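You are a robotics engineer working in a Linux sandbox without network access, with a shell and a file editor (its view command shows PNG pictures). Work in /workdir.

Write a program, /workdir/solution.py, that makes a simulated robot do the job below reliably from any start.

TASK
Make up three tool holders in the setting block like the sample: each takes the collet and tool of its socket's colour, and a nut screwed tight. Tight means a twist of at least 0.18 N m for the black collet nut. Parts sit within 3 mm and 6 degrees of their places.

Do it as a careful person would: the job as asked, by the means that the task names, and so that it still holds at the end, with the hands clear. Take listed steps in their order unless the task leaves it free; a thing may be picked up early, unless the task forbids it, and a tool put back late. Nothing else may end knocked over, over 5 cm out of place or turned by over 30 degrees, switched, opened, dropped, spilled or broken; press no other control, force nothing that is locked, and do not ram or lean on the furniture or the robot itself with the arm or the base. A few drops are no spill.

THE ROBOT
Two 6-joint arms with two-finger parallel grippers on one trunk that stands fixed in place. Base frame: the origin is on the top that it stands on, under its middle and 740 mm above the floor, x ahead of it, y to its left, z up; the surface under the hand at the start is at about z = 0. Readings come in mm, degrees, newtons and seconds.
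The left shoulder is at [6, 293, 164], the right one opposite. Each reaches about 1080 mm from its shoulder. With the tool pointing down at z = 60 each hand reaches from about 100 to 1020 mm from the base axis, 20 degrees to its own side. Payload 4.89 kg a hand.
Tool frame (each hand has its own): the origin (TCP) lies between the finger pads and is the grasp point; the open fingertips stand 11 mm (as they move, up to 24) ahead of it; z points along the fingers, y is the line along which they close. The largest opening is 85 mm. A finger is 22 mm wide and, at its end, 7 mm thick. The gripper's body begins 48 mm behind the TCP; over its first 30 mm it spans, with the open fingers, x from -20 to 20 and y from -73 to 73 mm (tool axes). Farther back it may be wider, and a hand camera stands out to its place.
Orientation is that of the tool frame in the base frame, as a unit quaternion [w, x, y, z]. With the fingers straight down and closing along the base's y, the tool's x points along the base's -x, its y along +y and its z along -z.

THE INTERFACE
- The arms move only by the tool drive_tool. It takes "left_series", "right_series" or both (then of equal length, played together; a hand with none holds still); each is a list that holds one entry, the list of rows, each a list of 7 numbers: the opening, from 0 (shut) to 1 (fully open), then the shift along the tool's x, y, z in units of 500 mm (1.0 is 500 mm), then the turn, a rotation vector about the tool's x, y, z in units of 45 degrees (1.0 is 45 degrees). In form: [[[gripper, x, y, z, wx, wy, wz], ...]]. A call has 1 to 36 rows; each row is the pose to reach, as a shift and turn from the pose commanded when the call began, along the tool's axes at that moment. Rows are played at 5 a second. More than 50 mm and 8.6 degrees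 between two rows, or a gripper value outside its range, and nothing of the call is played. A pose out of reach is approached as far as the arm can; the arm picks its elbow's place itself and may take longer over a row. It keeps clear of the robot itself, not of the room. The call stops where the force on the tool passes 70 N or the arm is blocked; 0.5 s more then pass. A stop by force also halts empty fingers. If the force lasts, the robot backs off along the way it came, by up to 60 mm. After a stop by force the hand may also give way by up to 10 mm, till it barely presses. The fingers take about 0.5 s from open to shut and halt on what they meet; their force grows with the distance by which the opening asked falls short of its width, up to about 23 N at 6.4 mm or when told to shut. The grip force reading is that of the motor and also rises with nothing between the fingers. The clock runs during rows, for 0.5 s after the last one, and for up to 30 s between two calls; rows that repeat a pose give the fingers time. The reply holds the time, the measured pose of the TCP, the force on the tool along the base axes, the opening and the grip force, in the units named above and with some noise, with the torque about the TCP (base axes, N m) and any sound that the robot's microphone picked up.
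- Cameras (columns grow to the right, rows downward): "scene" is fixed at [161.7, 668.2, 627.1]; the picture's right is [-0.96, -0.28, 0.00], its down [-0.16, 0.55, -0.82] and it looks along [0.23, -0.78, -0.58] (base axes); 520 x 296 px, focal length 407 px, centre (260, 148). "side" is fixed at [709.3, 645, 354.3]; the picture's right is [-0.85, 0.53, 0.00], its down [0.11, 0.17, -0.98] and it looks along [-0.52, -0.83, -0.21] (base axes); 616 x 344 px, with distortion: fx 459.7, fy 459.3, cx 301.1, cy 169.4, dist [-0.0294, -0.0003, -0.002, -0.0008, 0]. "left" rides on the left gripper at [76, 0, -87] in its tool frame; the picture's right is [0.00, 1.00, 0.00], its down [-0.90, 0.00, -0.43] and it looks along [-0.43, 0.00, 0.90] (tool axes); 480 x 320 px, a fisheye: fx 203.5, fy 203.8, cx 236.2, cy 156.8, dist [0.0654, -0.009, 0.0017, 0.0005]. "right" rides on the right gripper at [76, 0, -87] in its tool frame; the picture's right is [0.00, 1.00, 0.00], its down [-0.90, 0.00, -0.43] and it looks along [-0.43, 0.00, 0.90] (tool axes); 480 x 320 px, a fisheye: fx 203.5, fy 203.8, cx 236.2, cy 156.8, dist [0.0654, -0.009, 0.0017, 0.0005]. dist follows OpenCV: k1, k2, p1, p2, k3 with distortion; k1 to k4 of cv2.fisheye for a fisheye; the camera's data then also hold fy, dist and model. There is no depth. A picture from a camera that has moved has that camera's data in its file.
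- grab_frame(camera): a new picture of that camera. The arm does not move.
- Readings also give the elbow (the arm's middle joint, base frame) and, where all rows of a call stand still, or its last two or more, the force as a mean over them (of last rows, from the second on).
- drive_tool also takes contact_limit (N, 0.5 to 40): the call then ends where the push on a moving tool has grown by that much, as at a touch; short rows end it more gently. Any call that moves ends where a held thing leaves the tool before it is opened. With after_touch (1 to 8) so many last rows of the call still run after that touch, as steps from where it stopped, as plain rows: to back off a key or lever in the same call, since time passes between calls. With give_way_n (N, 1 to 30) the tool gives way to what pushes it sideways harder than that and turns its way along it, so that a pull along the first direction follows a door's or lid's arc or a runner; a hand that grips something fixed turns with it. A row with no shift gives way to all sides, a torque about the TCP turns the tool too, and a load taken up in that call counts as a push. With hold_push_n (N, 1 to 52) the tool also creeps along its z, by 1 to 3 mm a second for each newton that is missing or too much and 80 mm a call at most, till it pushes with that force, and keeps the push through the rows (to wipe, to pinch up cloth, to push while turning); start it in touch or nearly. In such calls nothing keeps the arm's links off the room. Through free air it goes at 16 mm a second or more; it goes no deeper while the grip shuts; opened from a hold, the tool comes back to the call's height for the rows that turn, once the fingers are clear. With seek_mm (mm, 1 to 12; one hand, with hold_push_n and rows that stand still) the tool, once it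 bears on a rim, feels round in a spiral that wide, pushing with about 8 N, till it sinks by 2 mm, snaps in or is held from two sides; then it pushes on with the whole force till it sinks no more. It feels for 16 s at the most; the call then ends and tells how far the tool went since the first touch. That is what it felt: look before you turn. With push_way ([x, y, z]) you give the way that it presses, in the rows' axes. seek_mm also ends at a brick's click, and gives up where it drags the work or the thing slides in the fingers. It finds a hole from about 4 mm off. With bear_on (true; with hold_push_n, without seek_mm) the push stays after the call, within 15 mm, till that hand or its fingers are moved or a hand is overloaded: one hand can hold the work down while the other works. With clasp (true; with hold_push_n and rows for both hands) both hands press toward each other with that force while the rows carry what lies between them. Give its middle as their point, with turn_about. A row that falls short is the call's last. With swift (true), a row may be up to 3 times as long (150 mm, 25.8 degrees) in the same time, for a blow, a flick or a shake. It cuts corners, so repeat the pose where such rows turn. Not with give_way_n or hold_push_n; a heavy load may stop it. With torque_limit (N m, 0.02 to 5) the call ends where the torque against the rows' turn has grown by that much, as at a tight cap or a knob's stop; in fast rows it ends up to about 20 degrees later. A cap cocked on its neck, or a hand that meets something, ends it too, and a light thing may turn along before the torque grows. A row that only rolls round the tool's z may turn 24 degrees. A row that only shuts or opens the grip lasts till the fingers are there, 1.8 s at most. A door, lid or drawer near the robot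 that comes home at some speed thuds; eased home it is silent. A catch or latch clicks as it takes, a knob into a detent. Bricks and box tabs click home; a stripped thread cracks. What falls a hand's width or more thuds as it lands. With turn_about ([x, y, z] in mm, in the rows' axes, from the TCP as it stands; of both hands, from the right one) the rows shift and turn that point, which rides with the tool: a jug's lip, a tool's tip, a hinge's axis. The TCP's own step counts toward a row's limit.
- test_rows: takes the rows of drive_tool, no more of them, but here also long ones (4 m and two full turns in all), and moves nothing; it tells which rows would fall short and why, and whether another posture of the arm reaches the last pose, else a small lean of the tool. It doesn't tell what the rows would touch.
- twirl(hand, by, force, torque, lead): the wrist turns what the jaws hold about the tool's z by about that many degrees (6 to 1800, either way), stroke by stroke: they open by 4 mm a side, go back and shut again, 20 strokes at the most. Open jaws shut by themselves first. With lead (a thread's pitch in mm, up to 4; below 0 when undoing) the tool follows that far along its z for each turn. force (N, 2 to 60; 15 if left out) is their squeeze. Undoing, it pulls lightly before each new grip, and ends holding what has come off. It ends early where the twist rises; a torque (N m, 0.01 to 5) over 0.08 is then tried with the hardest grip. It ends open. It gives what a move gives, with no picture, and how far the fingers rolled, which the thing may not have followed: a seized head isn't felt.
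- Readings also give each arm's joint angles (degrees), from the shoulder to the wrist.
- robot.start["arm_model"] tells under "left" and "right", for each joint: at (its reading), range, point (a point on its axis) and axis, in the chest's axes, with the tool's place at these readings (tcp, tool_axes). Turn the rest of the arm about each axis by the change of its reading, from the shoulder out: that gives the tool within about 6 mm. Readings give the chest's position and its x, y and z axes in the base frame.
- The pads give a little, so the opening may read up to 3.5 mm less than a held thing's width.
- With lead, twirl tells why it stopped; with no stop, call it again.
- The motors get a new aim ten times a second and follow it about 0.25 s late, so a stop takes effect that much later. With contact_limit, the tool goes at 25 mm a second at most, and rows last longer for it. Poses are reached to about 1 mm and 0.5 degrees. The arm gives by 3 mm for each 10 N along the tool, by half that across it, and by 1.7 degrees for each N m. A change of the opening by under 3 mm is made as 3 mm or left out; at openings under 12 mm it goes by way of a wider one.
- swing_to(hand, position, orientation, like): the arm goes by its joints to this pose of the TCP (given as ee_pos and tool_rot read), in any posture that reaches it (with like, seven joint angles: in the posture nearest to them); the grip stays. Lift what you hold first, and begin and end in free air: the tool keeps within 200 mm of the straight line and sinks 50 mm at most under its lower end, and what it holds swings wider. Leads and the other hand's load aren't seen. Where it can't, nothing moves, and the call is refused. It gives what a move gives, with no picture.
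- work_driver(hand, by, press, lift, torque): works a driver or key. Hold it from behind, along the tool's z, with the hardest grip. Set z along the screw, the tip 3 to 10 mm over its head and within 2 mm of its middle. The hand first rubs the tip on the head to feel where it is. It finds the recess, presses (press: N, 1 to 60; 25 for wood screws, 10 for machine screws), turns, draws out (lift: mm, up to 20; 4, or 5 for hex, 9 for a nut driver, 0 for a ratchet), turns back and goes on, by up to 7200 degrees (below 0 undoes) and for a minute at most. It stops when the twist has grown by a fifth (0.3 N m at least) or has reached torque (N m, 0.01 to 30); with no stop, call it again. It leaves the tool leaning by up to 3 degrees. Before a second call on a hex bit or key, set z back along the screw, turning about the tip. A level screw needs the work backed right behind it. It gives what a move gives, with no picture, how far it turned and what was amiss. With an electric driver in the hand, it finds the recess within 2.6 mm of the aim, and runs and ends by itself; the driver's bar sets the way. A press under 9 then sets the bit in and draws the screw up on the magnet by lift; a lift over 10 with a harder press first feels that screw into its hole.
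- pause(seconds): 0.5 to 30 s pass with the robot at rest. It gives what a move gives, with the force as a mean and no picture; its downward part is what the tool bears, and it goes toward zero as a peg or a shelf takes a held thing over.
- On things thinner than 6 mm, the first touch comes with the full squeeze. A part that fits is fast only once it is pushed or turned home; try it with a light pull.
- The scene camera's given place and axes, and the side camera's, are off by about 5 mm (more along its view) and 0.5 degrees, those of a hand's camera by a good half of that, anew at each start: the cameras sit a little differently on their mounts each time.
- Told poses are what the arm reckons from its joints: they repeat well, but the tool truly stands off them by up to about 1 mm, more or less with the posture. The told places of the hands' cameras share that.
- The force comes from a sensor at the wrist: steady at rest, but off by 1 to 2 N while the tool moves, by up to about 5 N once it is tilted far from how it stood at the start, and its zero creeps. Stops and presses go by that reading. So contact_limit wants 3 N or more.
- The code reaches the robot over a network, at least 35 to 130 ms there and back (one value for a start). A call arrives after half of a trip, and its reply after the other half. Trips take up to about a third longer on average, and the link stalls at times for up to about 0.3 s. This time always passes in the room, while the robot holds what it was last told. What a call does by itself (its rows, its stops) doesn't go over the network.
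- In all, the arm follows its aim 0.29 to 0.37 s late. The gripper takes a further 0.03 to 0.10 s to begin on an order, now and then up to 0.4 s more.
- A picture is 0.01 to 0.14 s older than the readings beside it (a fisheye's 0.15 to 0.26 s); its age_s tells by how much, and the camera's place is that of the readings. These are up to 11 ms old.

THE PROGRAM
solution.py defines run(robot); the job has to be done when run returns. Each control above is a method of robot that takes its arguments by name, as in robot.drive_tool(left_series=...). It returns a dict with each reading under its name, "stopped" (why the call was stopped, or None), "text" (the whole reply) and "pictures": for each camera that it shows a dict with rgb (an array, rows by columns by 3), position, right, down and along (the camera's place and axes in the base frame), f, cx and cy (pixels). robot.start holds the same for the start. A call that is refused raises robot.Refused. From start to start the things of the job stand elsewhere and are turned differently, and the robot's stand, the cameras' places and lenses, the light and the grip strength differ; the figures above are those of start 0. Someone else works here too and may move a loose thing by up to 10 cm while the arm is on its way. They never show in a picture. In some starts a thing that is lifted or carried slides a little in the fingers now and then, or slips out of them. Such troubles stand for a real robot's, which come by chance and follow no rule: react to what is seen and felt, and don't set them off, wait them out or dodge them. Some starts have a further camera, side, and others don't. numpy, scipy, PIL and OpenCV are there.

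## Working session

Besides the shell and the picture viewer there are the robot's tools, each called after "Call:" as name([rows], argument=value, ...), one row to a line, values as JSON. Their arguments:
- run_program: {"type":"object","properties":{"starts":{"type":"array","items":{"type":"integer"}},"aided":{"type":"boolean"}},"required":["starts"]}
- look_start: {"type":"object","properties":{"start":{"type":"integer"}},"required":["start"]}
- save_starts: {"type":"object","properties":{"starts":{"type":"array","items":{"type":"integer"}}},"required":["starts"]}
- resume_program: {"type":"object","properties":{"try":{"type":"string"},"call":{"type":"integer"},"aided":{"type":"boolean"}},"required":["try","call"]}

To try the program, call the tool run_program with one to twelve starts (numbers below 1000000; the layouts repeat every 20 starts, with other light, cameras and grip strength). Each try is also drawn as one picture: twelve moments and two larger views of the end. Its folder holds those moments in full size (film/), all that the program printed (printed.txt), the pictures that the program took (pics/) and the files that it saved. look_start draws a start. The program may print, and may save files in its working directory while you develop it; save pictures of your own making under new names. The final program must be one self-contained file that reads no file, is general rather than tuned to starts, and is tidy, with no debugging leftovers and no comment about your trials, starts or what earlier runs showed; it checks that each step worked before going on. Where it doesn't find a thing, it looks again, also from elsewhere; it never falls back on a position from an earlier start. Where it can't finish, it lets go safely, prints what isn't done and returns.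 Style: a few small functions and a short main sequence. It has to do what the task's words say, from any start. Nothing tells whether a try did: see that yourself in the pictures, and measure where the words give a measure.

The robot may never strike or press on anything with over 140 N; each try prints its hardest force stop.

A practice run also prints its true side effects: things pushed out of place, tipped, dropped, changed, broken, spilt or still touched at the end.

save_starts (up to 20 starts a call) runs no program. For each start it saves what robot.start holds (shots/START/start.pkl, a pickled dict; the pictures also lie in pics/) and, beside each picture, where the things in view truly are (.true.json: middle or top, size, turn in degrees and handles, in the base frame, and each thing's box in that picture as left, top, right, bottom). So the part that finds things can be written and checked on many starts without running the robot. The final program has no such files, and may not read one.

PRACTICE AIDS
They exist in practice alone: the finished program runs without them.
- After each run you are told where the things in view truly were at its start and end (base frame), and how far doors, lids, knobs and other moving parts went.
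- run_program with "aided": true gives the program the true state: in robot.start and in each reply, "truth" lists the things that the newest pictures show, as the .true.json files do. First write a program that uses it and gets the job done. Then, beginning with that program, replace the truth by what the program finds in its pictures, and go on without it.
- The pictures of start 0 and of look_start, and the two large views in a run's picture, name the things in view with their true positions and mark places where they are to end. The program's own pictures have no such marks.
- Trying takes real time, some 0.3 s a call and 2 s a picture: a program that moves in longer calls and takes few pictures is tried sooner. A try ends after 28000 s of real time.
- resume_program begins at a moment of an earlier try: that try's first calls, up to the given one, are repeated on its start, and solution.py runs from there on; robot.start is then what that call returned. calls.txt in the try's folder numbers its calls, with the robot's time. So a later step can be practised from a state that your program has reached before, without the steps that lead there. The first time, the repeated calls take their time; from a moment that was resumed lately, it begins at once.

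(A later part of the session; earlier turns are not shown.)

View /workdir/v/s0_scene.png

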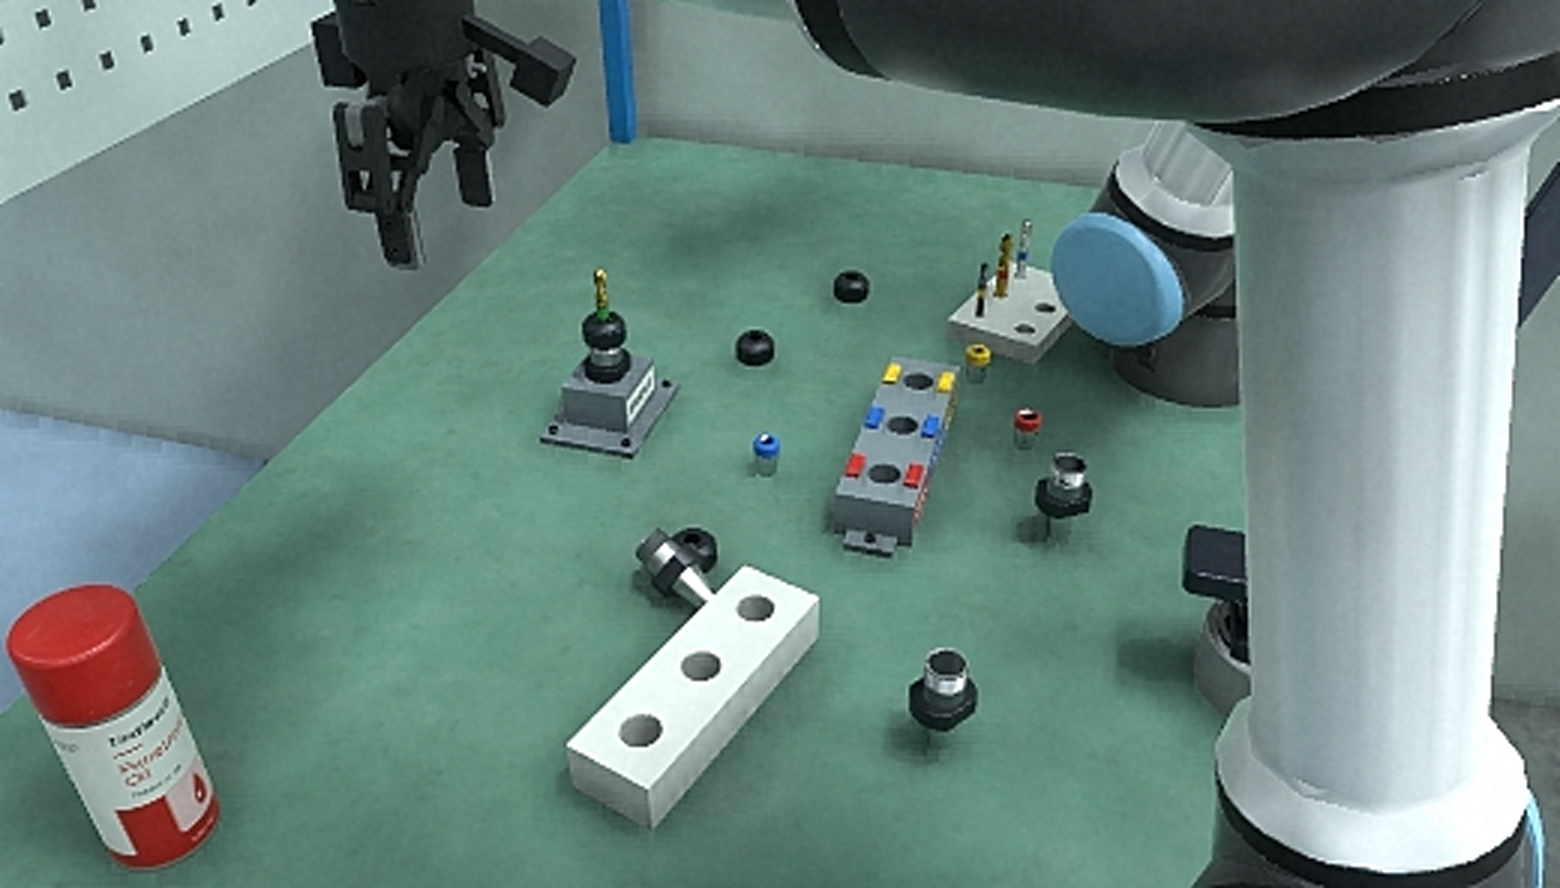

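View /workdir/v/s0_side.png

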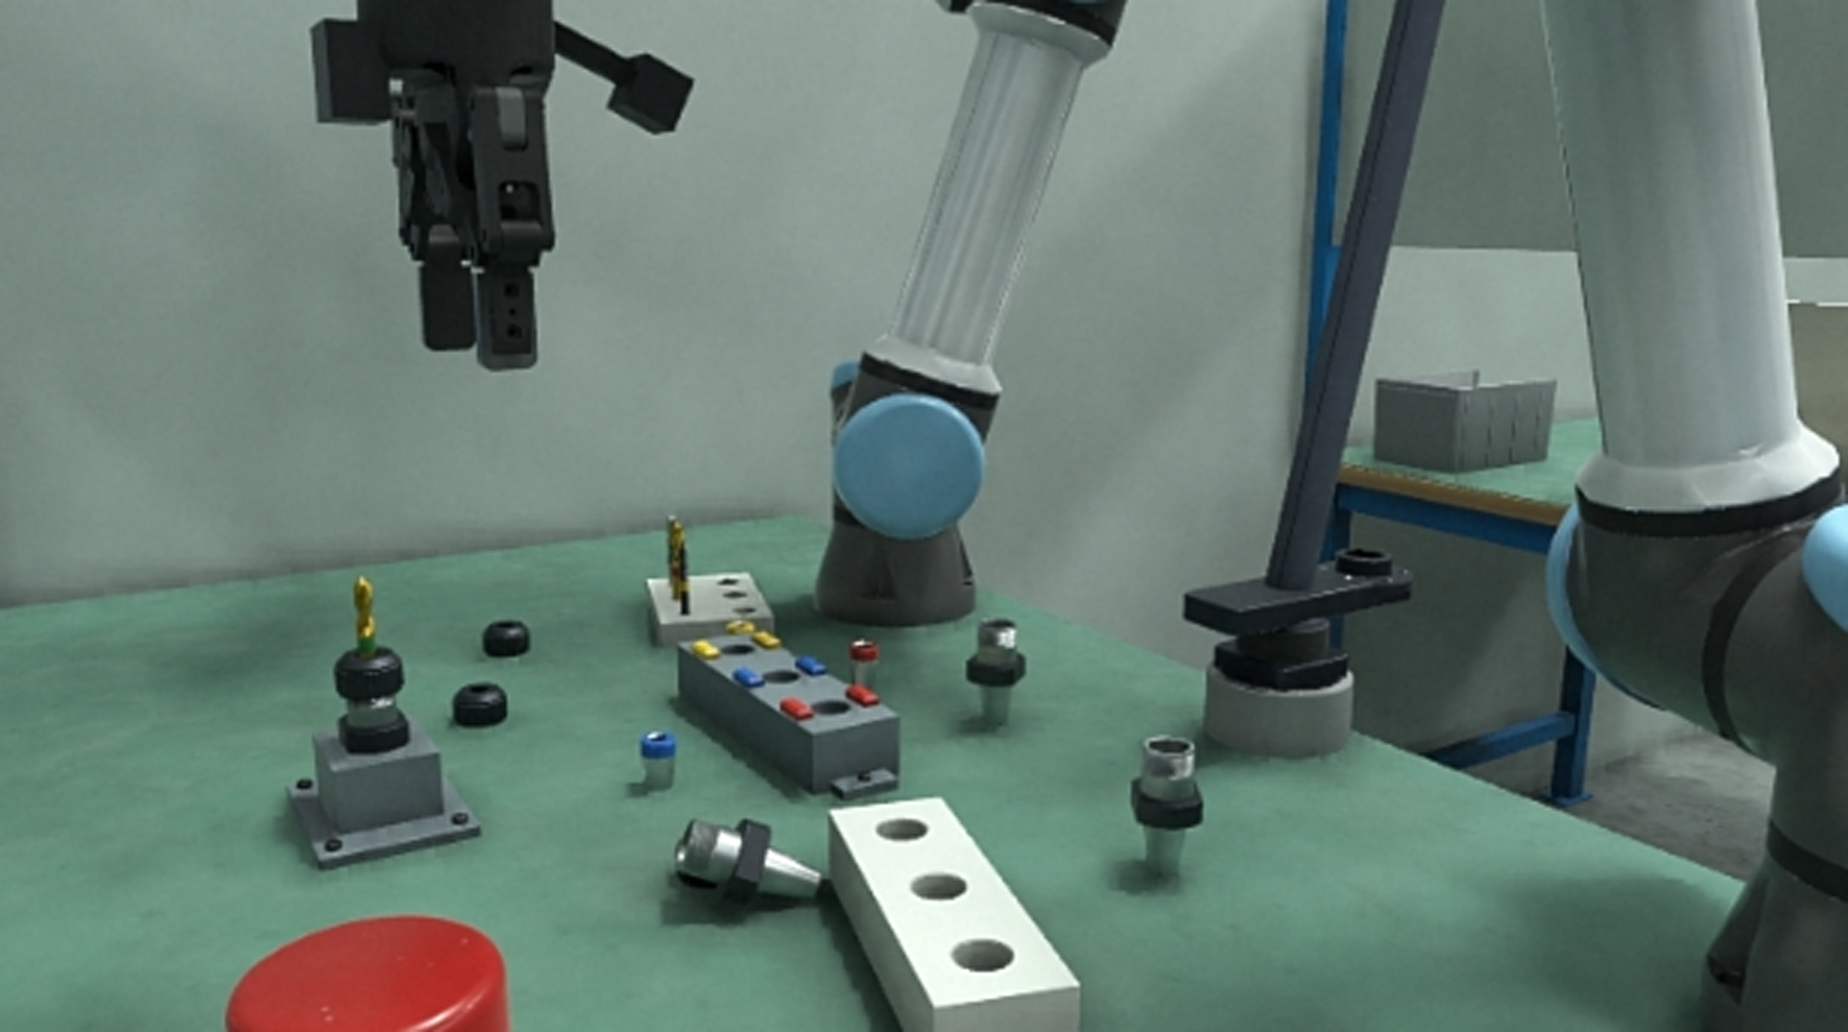

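View /workdir/v/scenes0.png

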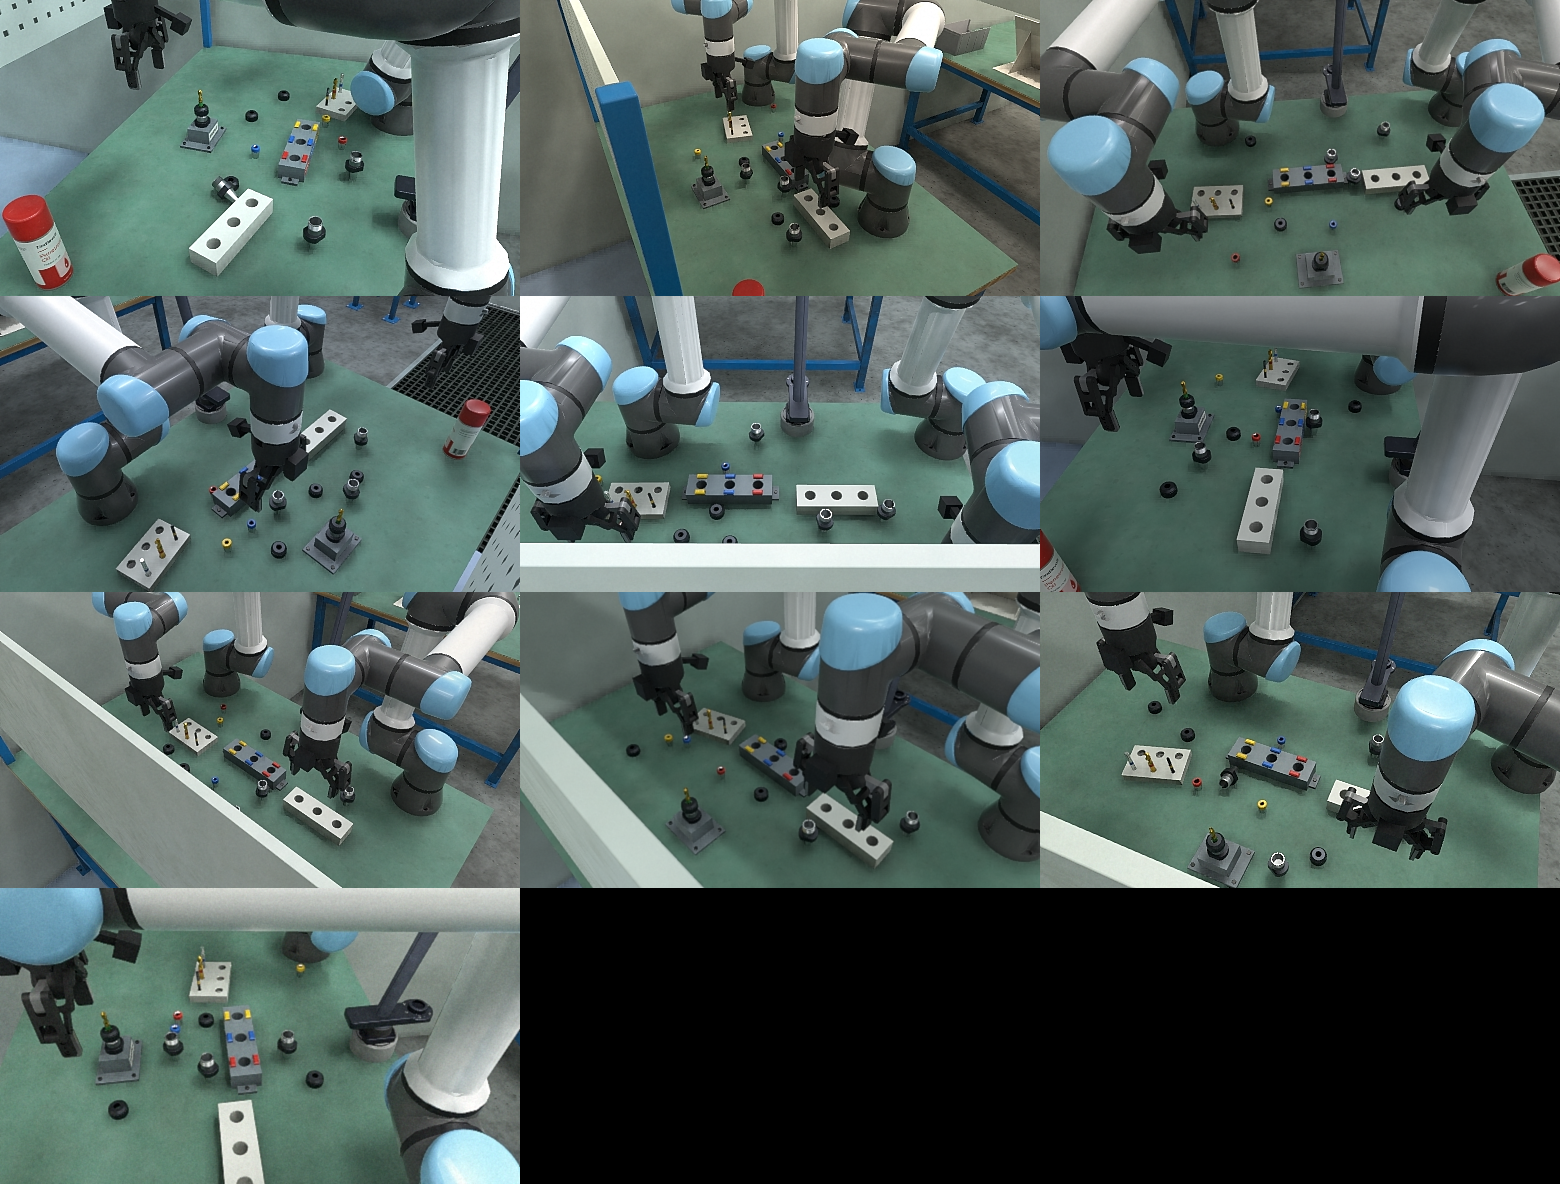

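View /workdir/v/scenes10.png

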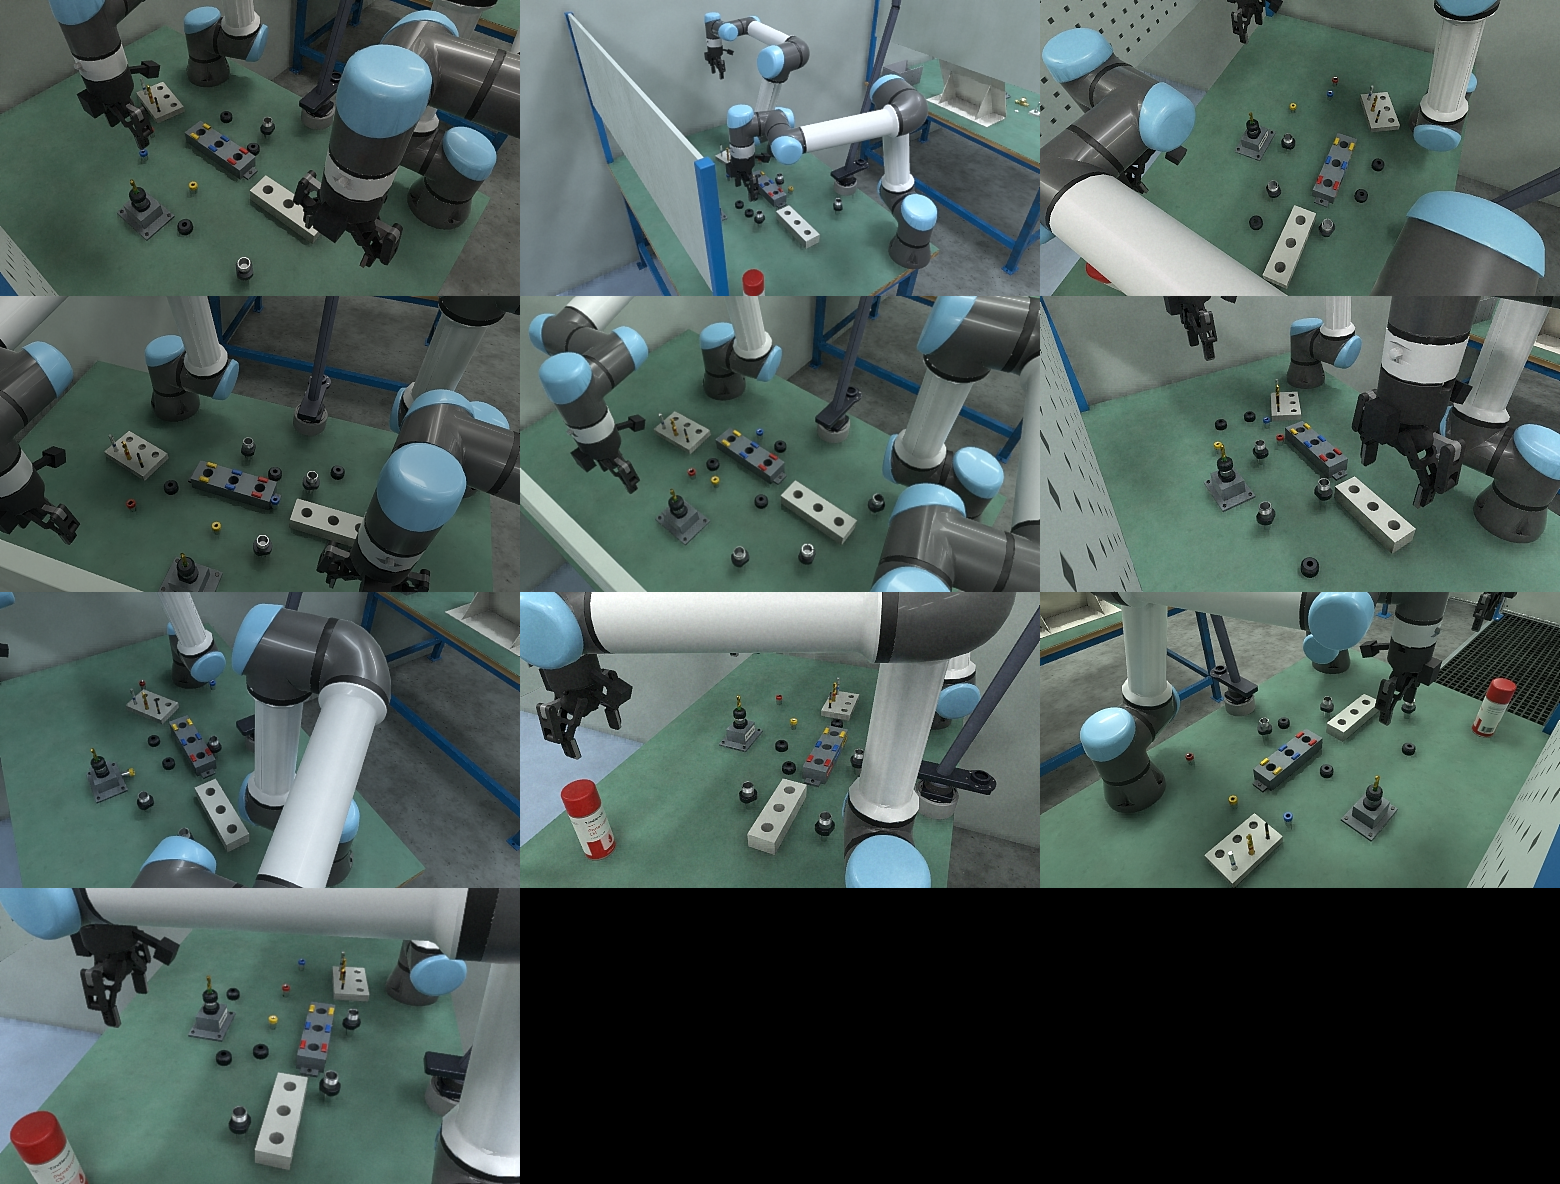

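```bash
cd /workdir; cat > truth.py <<'E'
import json,glob,pickle
def truth(i):
    out={}
    for f in glob.glob(f'shots/{i}/pics/*.true.json'):
        d=json.load(open(f))
        L=[v for v in d.values() if isinstance(v,list)][0]
        for x in L: out[(x['name'],tuple(x['centre']))]=x
    return [out[k] for k in sorted(out)]
E
python3 - <<'E'
from truth import *
print(json.load(open('shots/0/pics/000_scene.true.json')).keys())
for i in range(20):
    s=pickle.load(open(f'shots/{i}/start.pkl','rb'))
    print('--',i,list(s['pictures']),s['left_ee_pos'],s['left_tool_rot'],s['right_ee_pos'],s['right_tool_rot'],s['arm_model']['left']['point'][0],s['arm_model']['right']['point'][0], s['chest position'])
    by={}
    for x in truth(i):
        by.setdefault(x['name'],[]).append(f"{[int(v) for v in x['centre']]} y{x['yaw']:.0f}"+(f" TILT{x['tilt']}" if x['tilt'] else ''))
    print('   '+'; '.join(f"{k.replace('black collet ','').replace('-banded','').replace('tool ','').replace('finished sample chuck','sample').replace('penetrating oil ','')}: {' | '.join(v)}" for k,v in by.items() if k!='lid'))
E
```

```text
dict_keys(['time_s', 'things'])
-- 0 ['scene', 'right', 'left', 'side'] [557.9, 60.6, 307.7] [0.0, 0.0, 1.0, 0.0] [446.4, -474.6, 360.3] [0.0, 0.001, 1.0, 0.0] [60.0, 420.0, 0.0] [60.0, -420.0, 0.0] [0.0, -0.0, 164.0]
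   nut: [412, -465, 12] y-139 | [429, -8, 12] y-95 | [473, -315, 12] y98; blue collet: [408, -137, 17] y36; blue reamer: [240, -520, 45] y-107; sample: [570, -180, 82] y-90; holder rack: [372, 133, 20] y-106; can: [660, 320, 81] y-90; red collet: [199, -239, 17] y-118; red drill: [254, -472, 48] y-107; holder: [158, -120, 37] y-144 | [212, 118, 37] y57 | [424, 32, 21] y42 TILT67; yellow collet: [257, -336, 17] y100; yellow tap: [269, -424, 42] y-107
-- 1 ['scene', 'right', 'left', 'side'] [389.9, 516.7, 335.4] [0.0, 0.0, 1.0, 0.0] [386.1, 44.3, 301.9] [0.0, 0.0, 1.0, 0.001] [60.0, 420.0, 0.0] [60.0, -420.0, 0.0] [0.1, -0.1, 164.0]
   nut: [151, 296, 12] y132 | [312, -16, 12] y21 | [337, 279, 12] y-82; blue collet: [129, -84, 17] y179; blue reamer: [259, -276, 45] y-106; sample: [470, 70, 82] y-90; holder rack: [230, 340, 20] y-90; can: [560, 570, 81] y-90; red collet: [56, -284, 17] y79; red drill: [272, -228, 48] y-106; holder: [268, 194, 37] y-83 | [342, 381, 37] y148 | [346, 80, 37] y46; yellow collet: [440, -126, 17] y142; yellow tap: [286, -180, 42] y-106
-- 2 ['scene', 'right', 'left', 'side'] [556.0, 73.3, 346.1] [0.0, 0.0, 1.0, 0.0] [573.9, -416.9, 362.2] [0.001, 0.001, 1.0, 0.0] [60.0, 420.0, 0.0] [60.0, -420.0, 0.0] [0.1, 0.1, 164.0]
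   nut: [131, -306, 12] y94 | [408, 142, 12] y-163 | [437, -226, 12] y-162; blue collet: [458, -76, 17] y136; blue reamer: [368, -462, 45] y-93; sample: [570, -130, 82] y-90; holder rack: [330, 140, 20] y-90; red collet: [524, -354, 17] y36; red drill: [371, -412, 48] y-93; holder: [154, 144, 37] y75 | [244, -50, 37] y-46 | [320, 9, 37] y58; stand: [346, -410, 11] y-93; yellow collet: [368, -256, 17] y-159; yellow tap: [374, -362, 42] y-93
-- 3 ['scene', 'right', 'left', 'side'] [561.2, 263.1, 283.6] [0.0, 0.0, 1.0, -0.001] [493.9, -266.1, 284.9] [0.0, 0.0, 1.0, 0.0] [60.0, 420.0, 0.0] [60.0, -420.0, 0.0] [-0.1, -0.1, 164.0]
   nut: [446, -31, 12] y167 | [486, -229, 12] y180 | [501, 84, 12] y-76; blue collet: [398, -229, 17] y178; blue reamer: [315, -474, 45] y-76; sample: [570, -130, 82] y-90; holder rack: [330, 140, 20] y-90; can: [660, 370, 81] y-90; red collet: [254, -222, 17] y-53; red drill: [303, -425, 48] y-76; holder: [410, -146, 37] y-122 | [442, 190, 37] y129 | [526, 9, 37] y145; yellow collet: [392, -306, 17] y-48; yellow tap: [290, -377, 42] y-76
-- 4 ['scene', 'right', 'left', 'side'] [615.3, 190.1, 294.4] [0.0, 0.0, 1.0, 0.0] [527.3, -347.4, 294.1] [0.0, 0.0, 1.0, 0.0] [60.0, 420.0, 0.0] [60.0, -420.0, 0.0] [-0.2, 0.2, 163.9]
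   nut: [311, -210, 12] y110 | [381, -287, 12] y-161 | [398, -170, 12] y34; blue collet: [181, -198, 17] y150; blue reamer: [304, -466, 45] y-89; sample: [520, -180, 82] y-90; can: [610, 320, 81] y-90; red collet: [361, -426, 17] y-28; red drill: [303, -416, 48] y-89; holder: [76, -118, 37] y146 | [326, 207, 37] y-60 | [354, 55, 37] y-169; stand: [278, -416, 11] y-89; yellow collet: [225, -529, 17] y22; yellow tap: [303, -366, 42] y-89
-- 5 ['scene', 'right', 'left', 'side'] [521.1, 204.5, 320.7] [-0.001, 0.002, 1.0, 0.001] [561.7, -224.1, 331.1] [0.001, 0.002, 1.0, 0.0] [60.0, 420.0, 0.0] [60.0, -420.0, 0.0] [0.0, 0.1, 164.2]
   nut: [132, -265, 12] y69 | [451, -107, 12] y-159 | [553, 103, 12] y-6; blue collet: [343, -206, 17] y-147; blue reamer: [391, -471, 45] y-101; sample: [570, -130, 82] y-90; holder rack: [330, 140, 20] y-90; can: [660, 370, 81] y-90; red collet: [384, -80, 17] y-35; red drill: [401, -422, 48] y-101; holder: [219, 214, 37] y155 | [241, -142, 37] y19 | [496, 16, 37] y-14; yellow collet: [549, -347, 17] y-163; yellow tap: [410, -373, 42] y-101
-- 6 ['scene', 'right', 'left', 'side'] [476.0, 296.9, 356.3] [0.0, 0.0, 1.0, 0.0] [543.2, -140.5, 312.5] [0.001, 0.001, 1.0, 0.001] [60.0, 420.0, 0.0] [60.0, -420.0, 0.0] [0.1, 0.0, 164.3]
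   nut: [165, -96, 12] y-33 | [436, -297, 12] y-89 | [461, -191, 12] y-92; blue collet: [436, -70, 17] y104; blue reamer: [365, -330, 45] y-90; sample: [570, -30, 82] y-90; holder rack: [330, 240, 20] y-90; can: [660, 470, 81] y-90; red collet: [170, -299, 17] y68; red drill: [365, -280, 48] y-90; holder: [229, 276, 37] y128 | [378, 74, 37] y26 | [497, 77, 37] y59; yellow collet: [232, -254, 17] y123; yellow tap: [365, -230, 42] y-90
-- 7 ['scene', 'right', 'left', 'side'] [516.8, 217.4, 353.3] [0.0, 0.0, 1.0, 0.0] [532.2, -177.1, 293.1] [0.0, 0.0, 1.0, 0.0] [60.0, 420.0, 0.0] [60.0, -420.0, 0.0] [-0.1, -0.0, 163.9]
   nut: [226, -179, 12] y149 | [393, -86, 12] y72 | [535, -466, 12] y-120; blue collet: [411, -375, 17] y-13; blue reamer: [343, -416, 45] y-71; sample: [570, -130, 82] y-90; holder rack: [330, 140, 20] y-90; can: [660, 370, 81] y-90; red collet: [420, -211, 17] y-49; red drill: [327, -369, 48] y-71; holder: [235, 243, 37] y-22 | [247, -24, 37] y-74 | [414, 91, 37] y-62; yellow collet: [443, -418, 17] y-74; yellow tap: [311, -321, 42] y-71
-- 8 ['scene', 'right', 'left', 'side'] [546.5, 128.3, 296.7] [0.0, -0.001, 1.0, 0.0] [455.0, -328.5, 360.4] [0.0, 0.0, 1.0, 0.0] [60.0, 420.0, 0.0] [60.0, -420.0, 0.0] [-0.0, -0.1, 163.9]
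   nut: [240, -579, 12] y-98 | [293, -436, 12] y172 | [485, 15, 12] y-75; blue collet: [227, -186, 17] y-129; blue reamer: [447, -494, 45] y-74; sample: [570, -180, 82] y-90; holder rack: [330, 90, 20] y-90; can: [660, 320, 81] y-90; red collet: [426, -323, 17] y175; red drill: [433, -446, 48] y-74; holder: [163, 54, 37] y-162 | [376, -261, 21] y-121 TILT67 | [548, -52, 37] y-118; yellow collet: [423, -149, 17] y-101; yellow tap: [419, -398, 42] y-74
-- 9 ['scene', 'right', 'left', 'side'] [516.7, 218.2, 346.7] [0.0, 0.0, 1.0, 0.0] [634.2, -226.3, 299.5] [0.0, 0.0, 1.0, -0.001] [60.0, 420.0, 0.0] [60.0, -420.0, 0.0] [0.2, -0.1, 164.1]
   nut: [156, 84, 12] y-24 | [374, -132, 12] y137 | [558, 106, 12] y-131; blue collet: [446, -92, 17] y81; blue reamer: [369, -337, 45] y-99; sample: [570, -30, 82] y-90; holder rack: [330, 240, 20] y-90; can: [660, 470, 81] y-90; red collet: [440, -139, 17] y87; red drill: [377, -288, 48] y-99; holder: [202, 6, 37] y-51 | [376, 48, 37] y122 | [448, -23, 37] y-50; yellow collet: [107, -290, 17] y-141; yellow tap: [385, -239, 42] y-99
-- 10 ['scene', 'right', 'left', 'side'] [507.5, 345.1, 360.0] [0.0, 0.0, 1.0, 0.0] [553.5, -92.2, 321.9] [0.001, 0.0, 1.0, 0.0] [60.0, 420.0, 0.0] [60.0, -420.0, 0.0] [0.1, 0.1, 163.9]
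   nut: [186, -213, 12] y-45 | [232, -62, 12] y-70 | [531, -23, 12] y-36; blue collet: [452, -278, 17] y-109; blue reamer: [284, -480, 45] y-105; sample: [570, -130, 82] y-90; holder rack: [330, 140, 20] y-90; can: [660, 370, 81] y-90; red collet: [383, -335, 17] y14; red drill: [297, -431, 48] y-105; holder: [163, -66, 37] y13 | [169, 299, 37] y-41 | [528, 171, 37] y-132; yellow collet: [440, -89, 17] y-77; yellow tap: [310, -383, 42] y-105
-- 11 ['scene', 'right', 'left', 'side'] [552.5, 97.1, 303.0] [0.001, 0.0, 1.0, 0.0] [226.5, -746.7, 344.0] [0.0, 0.0, 1.0, -0.001] [60.0, 420.0, 0.0] [60.0, -420.0, 0.0] [0.1, 0.1, 163.9]
   nut: [374, -169, 12] y105 | [442, -91, 12] y-70 | [449, -159, 12] y171; blue collet: [400, -348, 17] y116; blue reamer: [348, -517, 45] y-78; sample: [570, -180, 82] y-90; holder rack: [330, 90, 20] y-90; can: [660, 320, 81] y-90; red collet: [210, -380, 17] y-1; red drill: [338, -468, 48] y-78; holder: [139, 108, 37] y57 | [238, -169, 37] y70 | [441, -9, 37] y-153; yellow collet: [220, -109, 17] y39; yellow tap: [328, -419, 42] y-78
-- 12 ['scene', 'right', 'left', 'side'] [586.2, 191.0, 330.1] [0.001, -0.001, 1.0, 0.0] [635.3, -303.0, 290.0] [0.0, 0.0, 1.0, 0.0] [60.0, 420.0, 0.0] [60.0, -420.0, 0.0] [0.0, 0.0, 163.9]
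   nut: [183, -193, 12] y103 | [201, -72, 12] y-59 | [444, 117, 12] y-131; blue collet: [413, -398, 17] y105; blue reamer: [282, -431, 45] y-60; sample: [570, -130, 82] y-90; holder rack: [330, 140, 20] y-90; can: [660, 370, 81] y-90; red collet: [418, -468, 17] y116; red drill: [257, -387, 48] y-60; holder: [257, 69, 37] y74 | [434, 21, 37] y-44 | [460, -143, 37] y-174; yellow collet: [509, -295, 17] y52; yellow tap: [232, -344, 42] y-60
-- 13 ['scene', 'right', 'left', 'side'] [591.2, 201.9, 305.2] [0.0, 0.0, 1.0, 0.0] [654.8, -323.2, 286.1] [0.001, 0.001, 1.0, 0.0] [60.0, 420.0, 0.0] [60.0, -420.0, 0.0] [-0.0, -0.1, 164.1]
   nut: [162, 120, 12] y-147 | [223, -40, 12] y-30 | [355, -287, 12] y34; blue collet: [319, -11, 25] y-173; blue reamer: [300, -483, 45] y-105; sample: [570, -130, 82] y-90; holder rack: [330, 140, 20] y-90; can: [660, 370, 81] y-90; red collet: [443, -351, 17] y169; red drill: [313, -435, 48] y-105; holder: [188, -130, 37] y8 | [240, 62, 37] y115 | [452, 0, 37] y119; yellow collet: [432, -124, 17] y27; yellow tap: [326, -386, 42] y-105
-- 14 ['scene', 'right', 'left', 'side'] [612.4, 436.1, 309.9] [0.0, 0.0, 1.0, 0.0] [603.1, -167.8, 261.3] [-0.001, 0.0, 1.0, 0.0] [60.0, 420.0, 0.0] [60.0, -420.0, 0.0] [0.1, 0.1, 164.2]
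   nut: [160, -85, 12] y-37 | [339, -197, 12] y119 | [346, -2, 12] y-176; blue collet: [167, -162, 17] y149; blue reamer: [338, -411, 45] y-85; sample: [520, -130, 82] y-90; can: [610, 370, 81] y-90; red collet: [405, -214, 17] y-119; red drill: [334, -362, 48] y-85; holder: [177, 255, 37] y149 | [405, 197, 37] y-165 | [512, 76, 37] y-9; stand: [309, -364, 11] y-85; yellow collet: [383, -140, 17] y-48; yellow tap: [329, -312, 42] y-85
-- 15 ['scene', 'right', 'left', 'side'] [498.8, 400.7, 346.1] [0.0, 0.0, 1.0, 0.0] [544.3, -136.1, 341.8] [0.0, 0.0, 1.0, 0.0] [60.0, 420.0, 0.0] [60.0, -420.0, 0.0] [0.0, 0.1, 163.8]
   nut: [372, -293, 12] y44 | [470, -302, 12] y165 | [531, 273, 12] y165; blue collet: [349, -221, 17] y17; blue reamer: [237, -341, 45] y-119; sample: [570, -30, 82] y-90; holder rack: [330, 240, 20] y-90; can: [660, 470, 81] y-90; red collet: [360, -121, 17] y144; red drill: [261, -297, 48] y-119; holder: [398, 141, 37] y89 | [449, -77, 37] y-93 | [550, 128, 37] y-141; yellow collet: [528, -187, 17] y-106; yellow tap: [285, -253, 42] y-119
-- 16 ['scene', 'right', 'left', 'side'] [513.7, 608.4, 260.9] [0.0, 0.0, 1.0, 0.0] [652.5, -281.9, 272.7] [0.0, -0.001, 1.0, 0.0] [60.0, 420.0, 0.0] [60.0, -420.0, 0.0] [0.1, -0.0, 164.0]
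   nut: [289, -52, 12] y-97 | [297, -162, 12] y87; blue collet: [21, -313, 17] y-65; blue reamer: [295, -347, 45] y-57; sample: [470, -80, 82] y-90; can: [560, 420, 81] y-90; red collet: [241, -434, 17] y-174; red drill: [268, -305, 48] y-57; holder: [149, -22, 37] y-88 | [345, 226, 37] y-89 | [396, 71, 37] y-170; yellow collet: [407, -76, 10] y-130 TILT83; yellow tap: [241, -263, 42] y-57
-- 17 ['scene', 'right', 'left', 'side'] [556.8, 426.3, 329.0] [0.0, 0.001, 1.0, 0.0] [553.0, -92.6, 295.9] [0.0, 0.0, 1.0, 0.0] [60.0, 420.0, 0.0] [60.0, -420.0, 0.0] [0.1, 0.1, 164.0]
   nut: [319, -253, 12] y165 | [377, 10, 12] y4 | [436, -78, 12] y47; blue collet: [162, -311, 17] y-21; blue reamer: [370, -425, 45] y-88; sample: [570, -80, 82] y-90; can: [660, 420, 81] y-90; red collet: [546, -319, 17] y-34; red drill: [367, -375, 48] y-88; holder: [203, -49, 37] y-63 | [214, 207, 37] y-103 | [414, 180, 37] y56; yellow collet: [443, -191, 17] y122; yellow tap: [365, -325, 42] y-88
-- 18 ['scene', 'right', 'left', 'side'] [532.5, 486.3, 295.7] [0.0, 0.0, 1.0, 0.0] [559.4, -35.9, 309.3] [0.0, 0.0, 1.0, 0.001] [60.0, 420.0, 0.0] [60.0, -420.0, 0.0] [-0.1, 0.1, 164.0]
   nut: [176, 28, 12] y-20 | [404, -42, 12] y25 | [531, 184, 12] y-111; blue collet: [434, -230, 17] y140; blue reamer: [434, -399, 45] y-91; sample: [570, -80, 82] y-90; holder rack: [330, 190, 20] y-90; can: [660, 420, 81] y-90; red collet: [91, -266, 17] y-5; red drill: [435, -349, 48] y-91; holder: [177, -54, 37] y58 | [251, 151, 37] y12 | [448, 319, 37] y81; yellow collet: [297, -284, 17] y-147; yellow tap: [435, -299, 42] y-91
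-- 19 ['scene', 'right', 'left', 'side'] [576.9, 193.8, 289.3] [0.0, 0.0, 1.0, -0.001] [617.8, -242.6, 334.5] [0.0, 0.0, 1.0, 0.0] [60.0, 420.0, 0.0] [60.0, -420.0, 0.0] [-0.1, 0.1, 164.1]
   nut: [422, -49, 12] y0 | [500, -7, 12] y123 | [556, -268, 12] y0; blue collet: [392, -465, 17] y-140; blue reamer: [271, -451, 45] y-82; sample: [570, -130, 82] y-90; holder rack: [330, 140, 20] y-90; can: [660, 370, 81] y-90; red collet: [412, -309, 17] y31; red drill: [264, -401, 48] y-82; holder: [222, -172, 37] y-126 | [250, 56, 37] y148 | [404, 190, 37] y-96; yellow collet: [416, -155, 17] y41; yellow tap: [257, -352, 42] y-82
```

Call:
look_start(start=13)

```text
clock: 0.0
left_ee_pos: [591.2, 201.9, 305.2]
left_tool_rot: [0.0, 0.0, 1.0, 0.0]
left_wrist_force: [0.0, 0.0, 0.0]
left_moment: [0.0, 0.0, 0.0]
left_grip_width: 85.2
left_grip_force: 0.0
left_joint angles: [8.8, 9.2, 0.0, 86.1, 95.3, 90.0, 8.8]
left_elbow: [125.8, 402.9, 584.0]
right_ee_pos: [654.8, -323.2, 286.1]
right_tool_rot: [0.001, 0.001, 1.0, 0.0]
right_wrist_force: [0.0, 0.0, 0.0]
right_moment: [0.0, 0.0, 0.0]
right_grip_width: 85.2
right_grip_force: 0.1
right_joint angles: [-3.6, 13.4, 0.0, 83.9, 97.4, 90.0, -3.5]
right_elbow: [158.1, -419.0, 577.9]
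chest position: [-0.0, -0.1, 164.1]
chest axes: [[1.0, -0.0002, 0.0], [0.0002, 1.0, 0.0], [0.0, 0.0, 1.0]]
pictures: runs/002_start13/pics/000_scene.png, runs/002_start13/pics/000_right.png, runs/002_start13/pics/000_left.png, runs/002_start13/pics/000_side.png
```

Call:
save_starts(starts=[20,21,28,33,36,40,48,56])

```text
shots/20: start.pkl, pics/000_scene.true.json, pics/000_right.true.json, pics/000_left.true.json, pics/000_side.true.json
shots/21: start.pkl, pics/000_scene.true.json, pics/000_right.true.json, pics/000_left.true.json, pics/000_side.true.json
shots/28: start.pkl, pics/000_scene.true.json, pics/000_right.true.json, pics/000_left.true.json, pics/000_side.true.json
shots/33: start.pkl, pics/000_scene.true.json, pics/000_right.true.json, pics/000_left.true.json, pics/000_side.true.json
shots/36: start.pkl, pics/000_scene.true.json, pics/000_right.true.json, pics/000_left.true.json, pics/000_side.true.json
shots/40: start.pkl, pics/000_scene.true.json, pics/000_right.true.json, pics/000_left.true.json, pics/000_side.true.json
shots/48: start.pkl, pics/000_scene.true.json, pics/000_right.true.json, pics/000_left.true.json, pics/000_side.true.json
shots/56: start.pkl, pics/000_scene.true.json, pics/000_right.true.json, pics/000_left.true.json, pics/000_side.true.json
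```

```bash
cd /workdir; python3 - <<'E'
from truth import *
for i in [0,20,40,1,21,8,28,48,13,33,16,36,56]:
    s=pickle.load(open(f'shots/{i}/start.pkl','rb'))
    print('--',i,list(s['pictures']),s['left_ee_pos'],s['right_ee_pos'],s['pictures']['scene']['position'],s['pictures']['left']['f'],s['pictures']['left']['dist'],s['pictures']['left']['rgb'].shape, s['pictures']['left']['cx'],s['pictures']['right']['f'])
    by={}
    for x in truth(i):
        by.setdefault(x['name'],[]).append(f"{[int(v) for v in x['centre']]} y{x['yaw']:.0f}"+(f" TILT{x['tilt']}" if x['tilt'] else ''))
    print('   '+'; '.join(f"{k.replace('black collet ','').replace('-banded','').replace('tool ','').replace('finished sample chuck','sample').replace('penetrating oil ','')}: {' | '.join(v)}" for k,v in by.items() if k in('tool holder','yellow collet','blue collet','black collet nut')))
print([x for x in truth(2) if 'stand' in x['name']])
import cv2,numpy as np
ims=[cv2.resize(cv2.imread(f'runs/002_start13/pics/000_{c}.png'),(1040,620)) for c in ['scene','side']]
cv2.imwrite('v/a.png',np.vstack(ims))
E
```

```text
-- 0 ['scene', 'right', 'left', 'side'] [557.9, 60.6, 307.7] [446.4, -474.6, 360.3] [161.7 668.2 627.1] 203.5 [ 0.0654 -0.009   0.0017  0.0005] (320, 480, 3) 236.2 203.5
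   nut: [412, -465, 12] y-139 | [429, -8, 12] y-95 | [473, -315, 12] y98; blue collet: [408, -137, 17] y36; holder: [158, -120, 37] y-144 | [212, 118, 37] y57 | [424, 32, 21] y42 TILT67; yellow collet: [257, -336, 17] y100
-- 20 ['scene', 'right', 'left', 'side'] [623.9, 30.1, 262.5] [350.3, -750.9, 287.0] [-776.5 -607.2  995.4] 203.5 [ 0.0654 -0.009   0.0017  0.0005] (320, 480, 3) 236.2 203.5
   nut: [412, -465, 12] y-139 | [429, -8, 12] y-95 | [473, -315, 12] y98; blue collet: [408, -137, 17] y36; holder: [158, -120, 37] y-144 | [212, 118, 37] y57 | [424, 32, 21] y42 TILT67; yellow collet: [257, -336, 17] y100
-- 40 ['scene', 'right', 'left', 'side'] [560.6, 17.6, 265.0] [485.1, -466.7, 270.5] [335.4 950.1 845.1] 203.5 [ 0.0654 -0.009   0.0017  0.0005] (320, 480, 3) 236.2 203.5
   nut: [412, -465, 12] y-139 | [429, -8, 12] y-95 | [473, -315, 12] y98; blue collet: [408, -137, 17] y36; holder: [158, -120, 37] y-144 | [212, 118, 37] y57 | [424, 32, 21] y42 TILT67; yellow collet: [257, -336, 17] y100
-- 1 ['scene', 'right', 'left', 'side'] [389.9, 516.7, 335.4] [386.1, 44.3, 301.9] [ 741.7 1029.3  877.5] 203.5 [ 0.0654 -0.009   0.0017  0.0005] (320, 480, 3) 236.2 203.5
   nut: [151, 296, 12] y132 | [312, -16, 12] y21 | [337, 279, 12] y-82; blue collet: [129, -84, 17] y179; holder: [268, 194, 37] y-83 | [342, 381, 37] y148 | [346, 80, 37] y46; yellow collet: [440, -126, 17] y142
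-- 21 ['scene', 'right', 'left', 'side'] [458.3, 540.5, 290.9] [465.2, 92.2, 289.4] [675.4 661.4 810.9] 203.5 [ 0.0654 -0.009   0.0017  0.0005] (320, 480, 3) 236.2 203.5
   nut: [151, 296, 12] y132 | [312, -16, 12] y21 | [337, 279, 12] y-82; blue collet: [129, -84, 17] y179; holder: [268, 194, 37] y-83 | [342, 381, 37] y148 | [346, 80, 37] y46; yellow collet: [440, -126, 17] y142
-- 8 ['scene', 'right', 'left', 'side'] [546.5, 128.3, 296.7] [455.0, -328.5, 360.4] [856.4 112.  864.9] 203.5 [ 0.0654 -0.009   0.0017  0.0005] (320, 480, 3) 236.2 203.5
   nut: [240, -579, 12] y-98 | [293, -436, 12] y172 | [485, 15, 12] y-75; blue collet: [227, -186, 17] y-129; holder: [163, 54, 37] y-162 | [376, -261, 21] y-121 TILT67 | [548, -52, 37] y-118; yellow collet: [423, -149, 17] y-101
-- 28 ['scene', 'right', 'left', 'side'] [540.9, 148.8, 336.6] [298.5, -740.6, 327.3] [ 970.3  941.8 1241.3] 203.5 [ 0.0654 -0.009   0.0017  0.0005] (320, 480, 3) 236.2 203.5
   nut: [240, -579, 12] y-98 | [293, -436, 12] y172 | [485, 15, 12] y-75; blue collet: [227, -186, 17] y-129; holder: [163, 54, 37] y-162 | [376, -261, 21] y-121 TILT67 | [548, -52, 37] y-118; yellow collet: [423, -149, 17] y-101
-- 48 ['scene', 'right', 'left', 'side'] [542.4, 144.0, 354.0] [300.0, -747.9, 319.2] [394.8 598.6 671.2] 203.5 [ 0.0654 -0.009   0.0017  0.0005] (320, 480, 3) 236.2 203.5
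   nut: [240, -579, 12] y-98 | [293, -436, 12] y172 | [485, 15, 12] y-75; blue collet: [227, -186, 17] y-129; holder: [163, 54, 37] y-162 | [376, -261, 21] y-121 TILT67 | [548, -52, 37] y-118; yellow collet: [423, -149, 17] y-101
-- 13 ['scene', 'right', 'left', 'side'] [591.2, 201.9, 305.2] [654.8, -323.2, 286.1] [859.7 121.8 917.2] 203.5 [ 0.0654 -0.009   0.0017  0.0005] (320, 480, 3) 236.2 203.5
   nut: [162, 120, 12] y-147 | [223, -40, 12] y-30 | [355, -287, 12] y34; blue collet: [319, -11, 25] y-173; holder: [188, -130, 37] y8 | [240, 62, 37] y115 | [452, 0, 37] y119; yellow collet: [432, -124, 17] y27
-- 33 ['scene', 'right', 'left', 'side'] [537.9, 159.5, 344.0] [674.7, -325.2, 267.7] [249.5 680.8 698.8] 203.5 [ 0.0654 -0.009   0.0017  0.0005] (320, 480, 3) 236.2 203.5
   nut: [162, 120, 12] y-147 | [223, -40, 12] y-30 | [355, -287, 12] y34; blue collet: [319, -11, 25] y-173; holder: [188, -130, 37] y8 | [240, 62, 37] y115 | [452, 0, 37] y119; yellow collet: [432, -124, 17] y27
-- 16 ['scene', 'right', 'left', 'side'] [513.7, 608.4, 260.9] [652.5, -281.9, 272.7] [438.5 764.5 961.1] 203.5 [ 0.0654 -0.009   0.0017  0.0005] (320, 480, 3) 236.2 203.5
   nut: [289, -52, 12] y-97 | [297, -162, 12] y87; blue collet: [21, -313, 17] y-65; holder: [149, -22, 37] y-88 | [345, 226, 37] y-89 | [396, 71, 37] y-170; yellow collet: [407, -76, 10] y-130 TILT83
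-- 36 ['scene', 'right', 'left', 'side'] [453.9, 424.6, 282.7] [653.3, -282.1, 271.8] [-333.4 -382.3  928. ] 203.5 [ 0.0654 -0.009   0.0017  0.0005] (320, 480, 3) 236.2 203.5
   nut: [48, 279, 12] y148 | [289, -52, 12] y-97 | [297, -162, 12] y87; blue collet: [21, -313, 17] y-65; holder: [149, -22, 37] y-88 | [345, 226, 37] y-89 | [396, 71, 37] y-170; yellow collet: [407, -76, 10] y-130 TILT83
-- 56 ['scene', 'right', 'left', 'side'] [519.4, 491.7, 262.0] [654.0, -282.2, 272.7] [ 632.8 -387.3 1013. ] 203.5 [ 0.0654 -0.009   0.0017  0.0005] (320, 480, 3) 236.2 203.5
   nut: [48, 279, 12] y148 | [289, -52, 12] y-97 | [297, -162, 12] y87; blue collet: [21, -313, 17] y-65; holder: [149, -22, 37] y-88 | [345, 226, 37] y-89 | [396, 71, 37] y-170; yellow collet: [407, -76, 10] y-130 TILT83
[{'name': 'tool stand', 'centre': [346.0, -410.0, 11.0], 'size': [150.0, 96.0, 22.0], 'yaw': -93.0, 'tilt': 0, 'foot_top_z': [0.0, 22.0], 'box': [11, 1, 82, 71]}]
```

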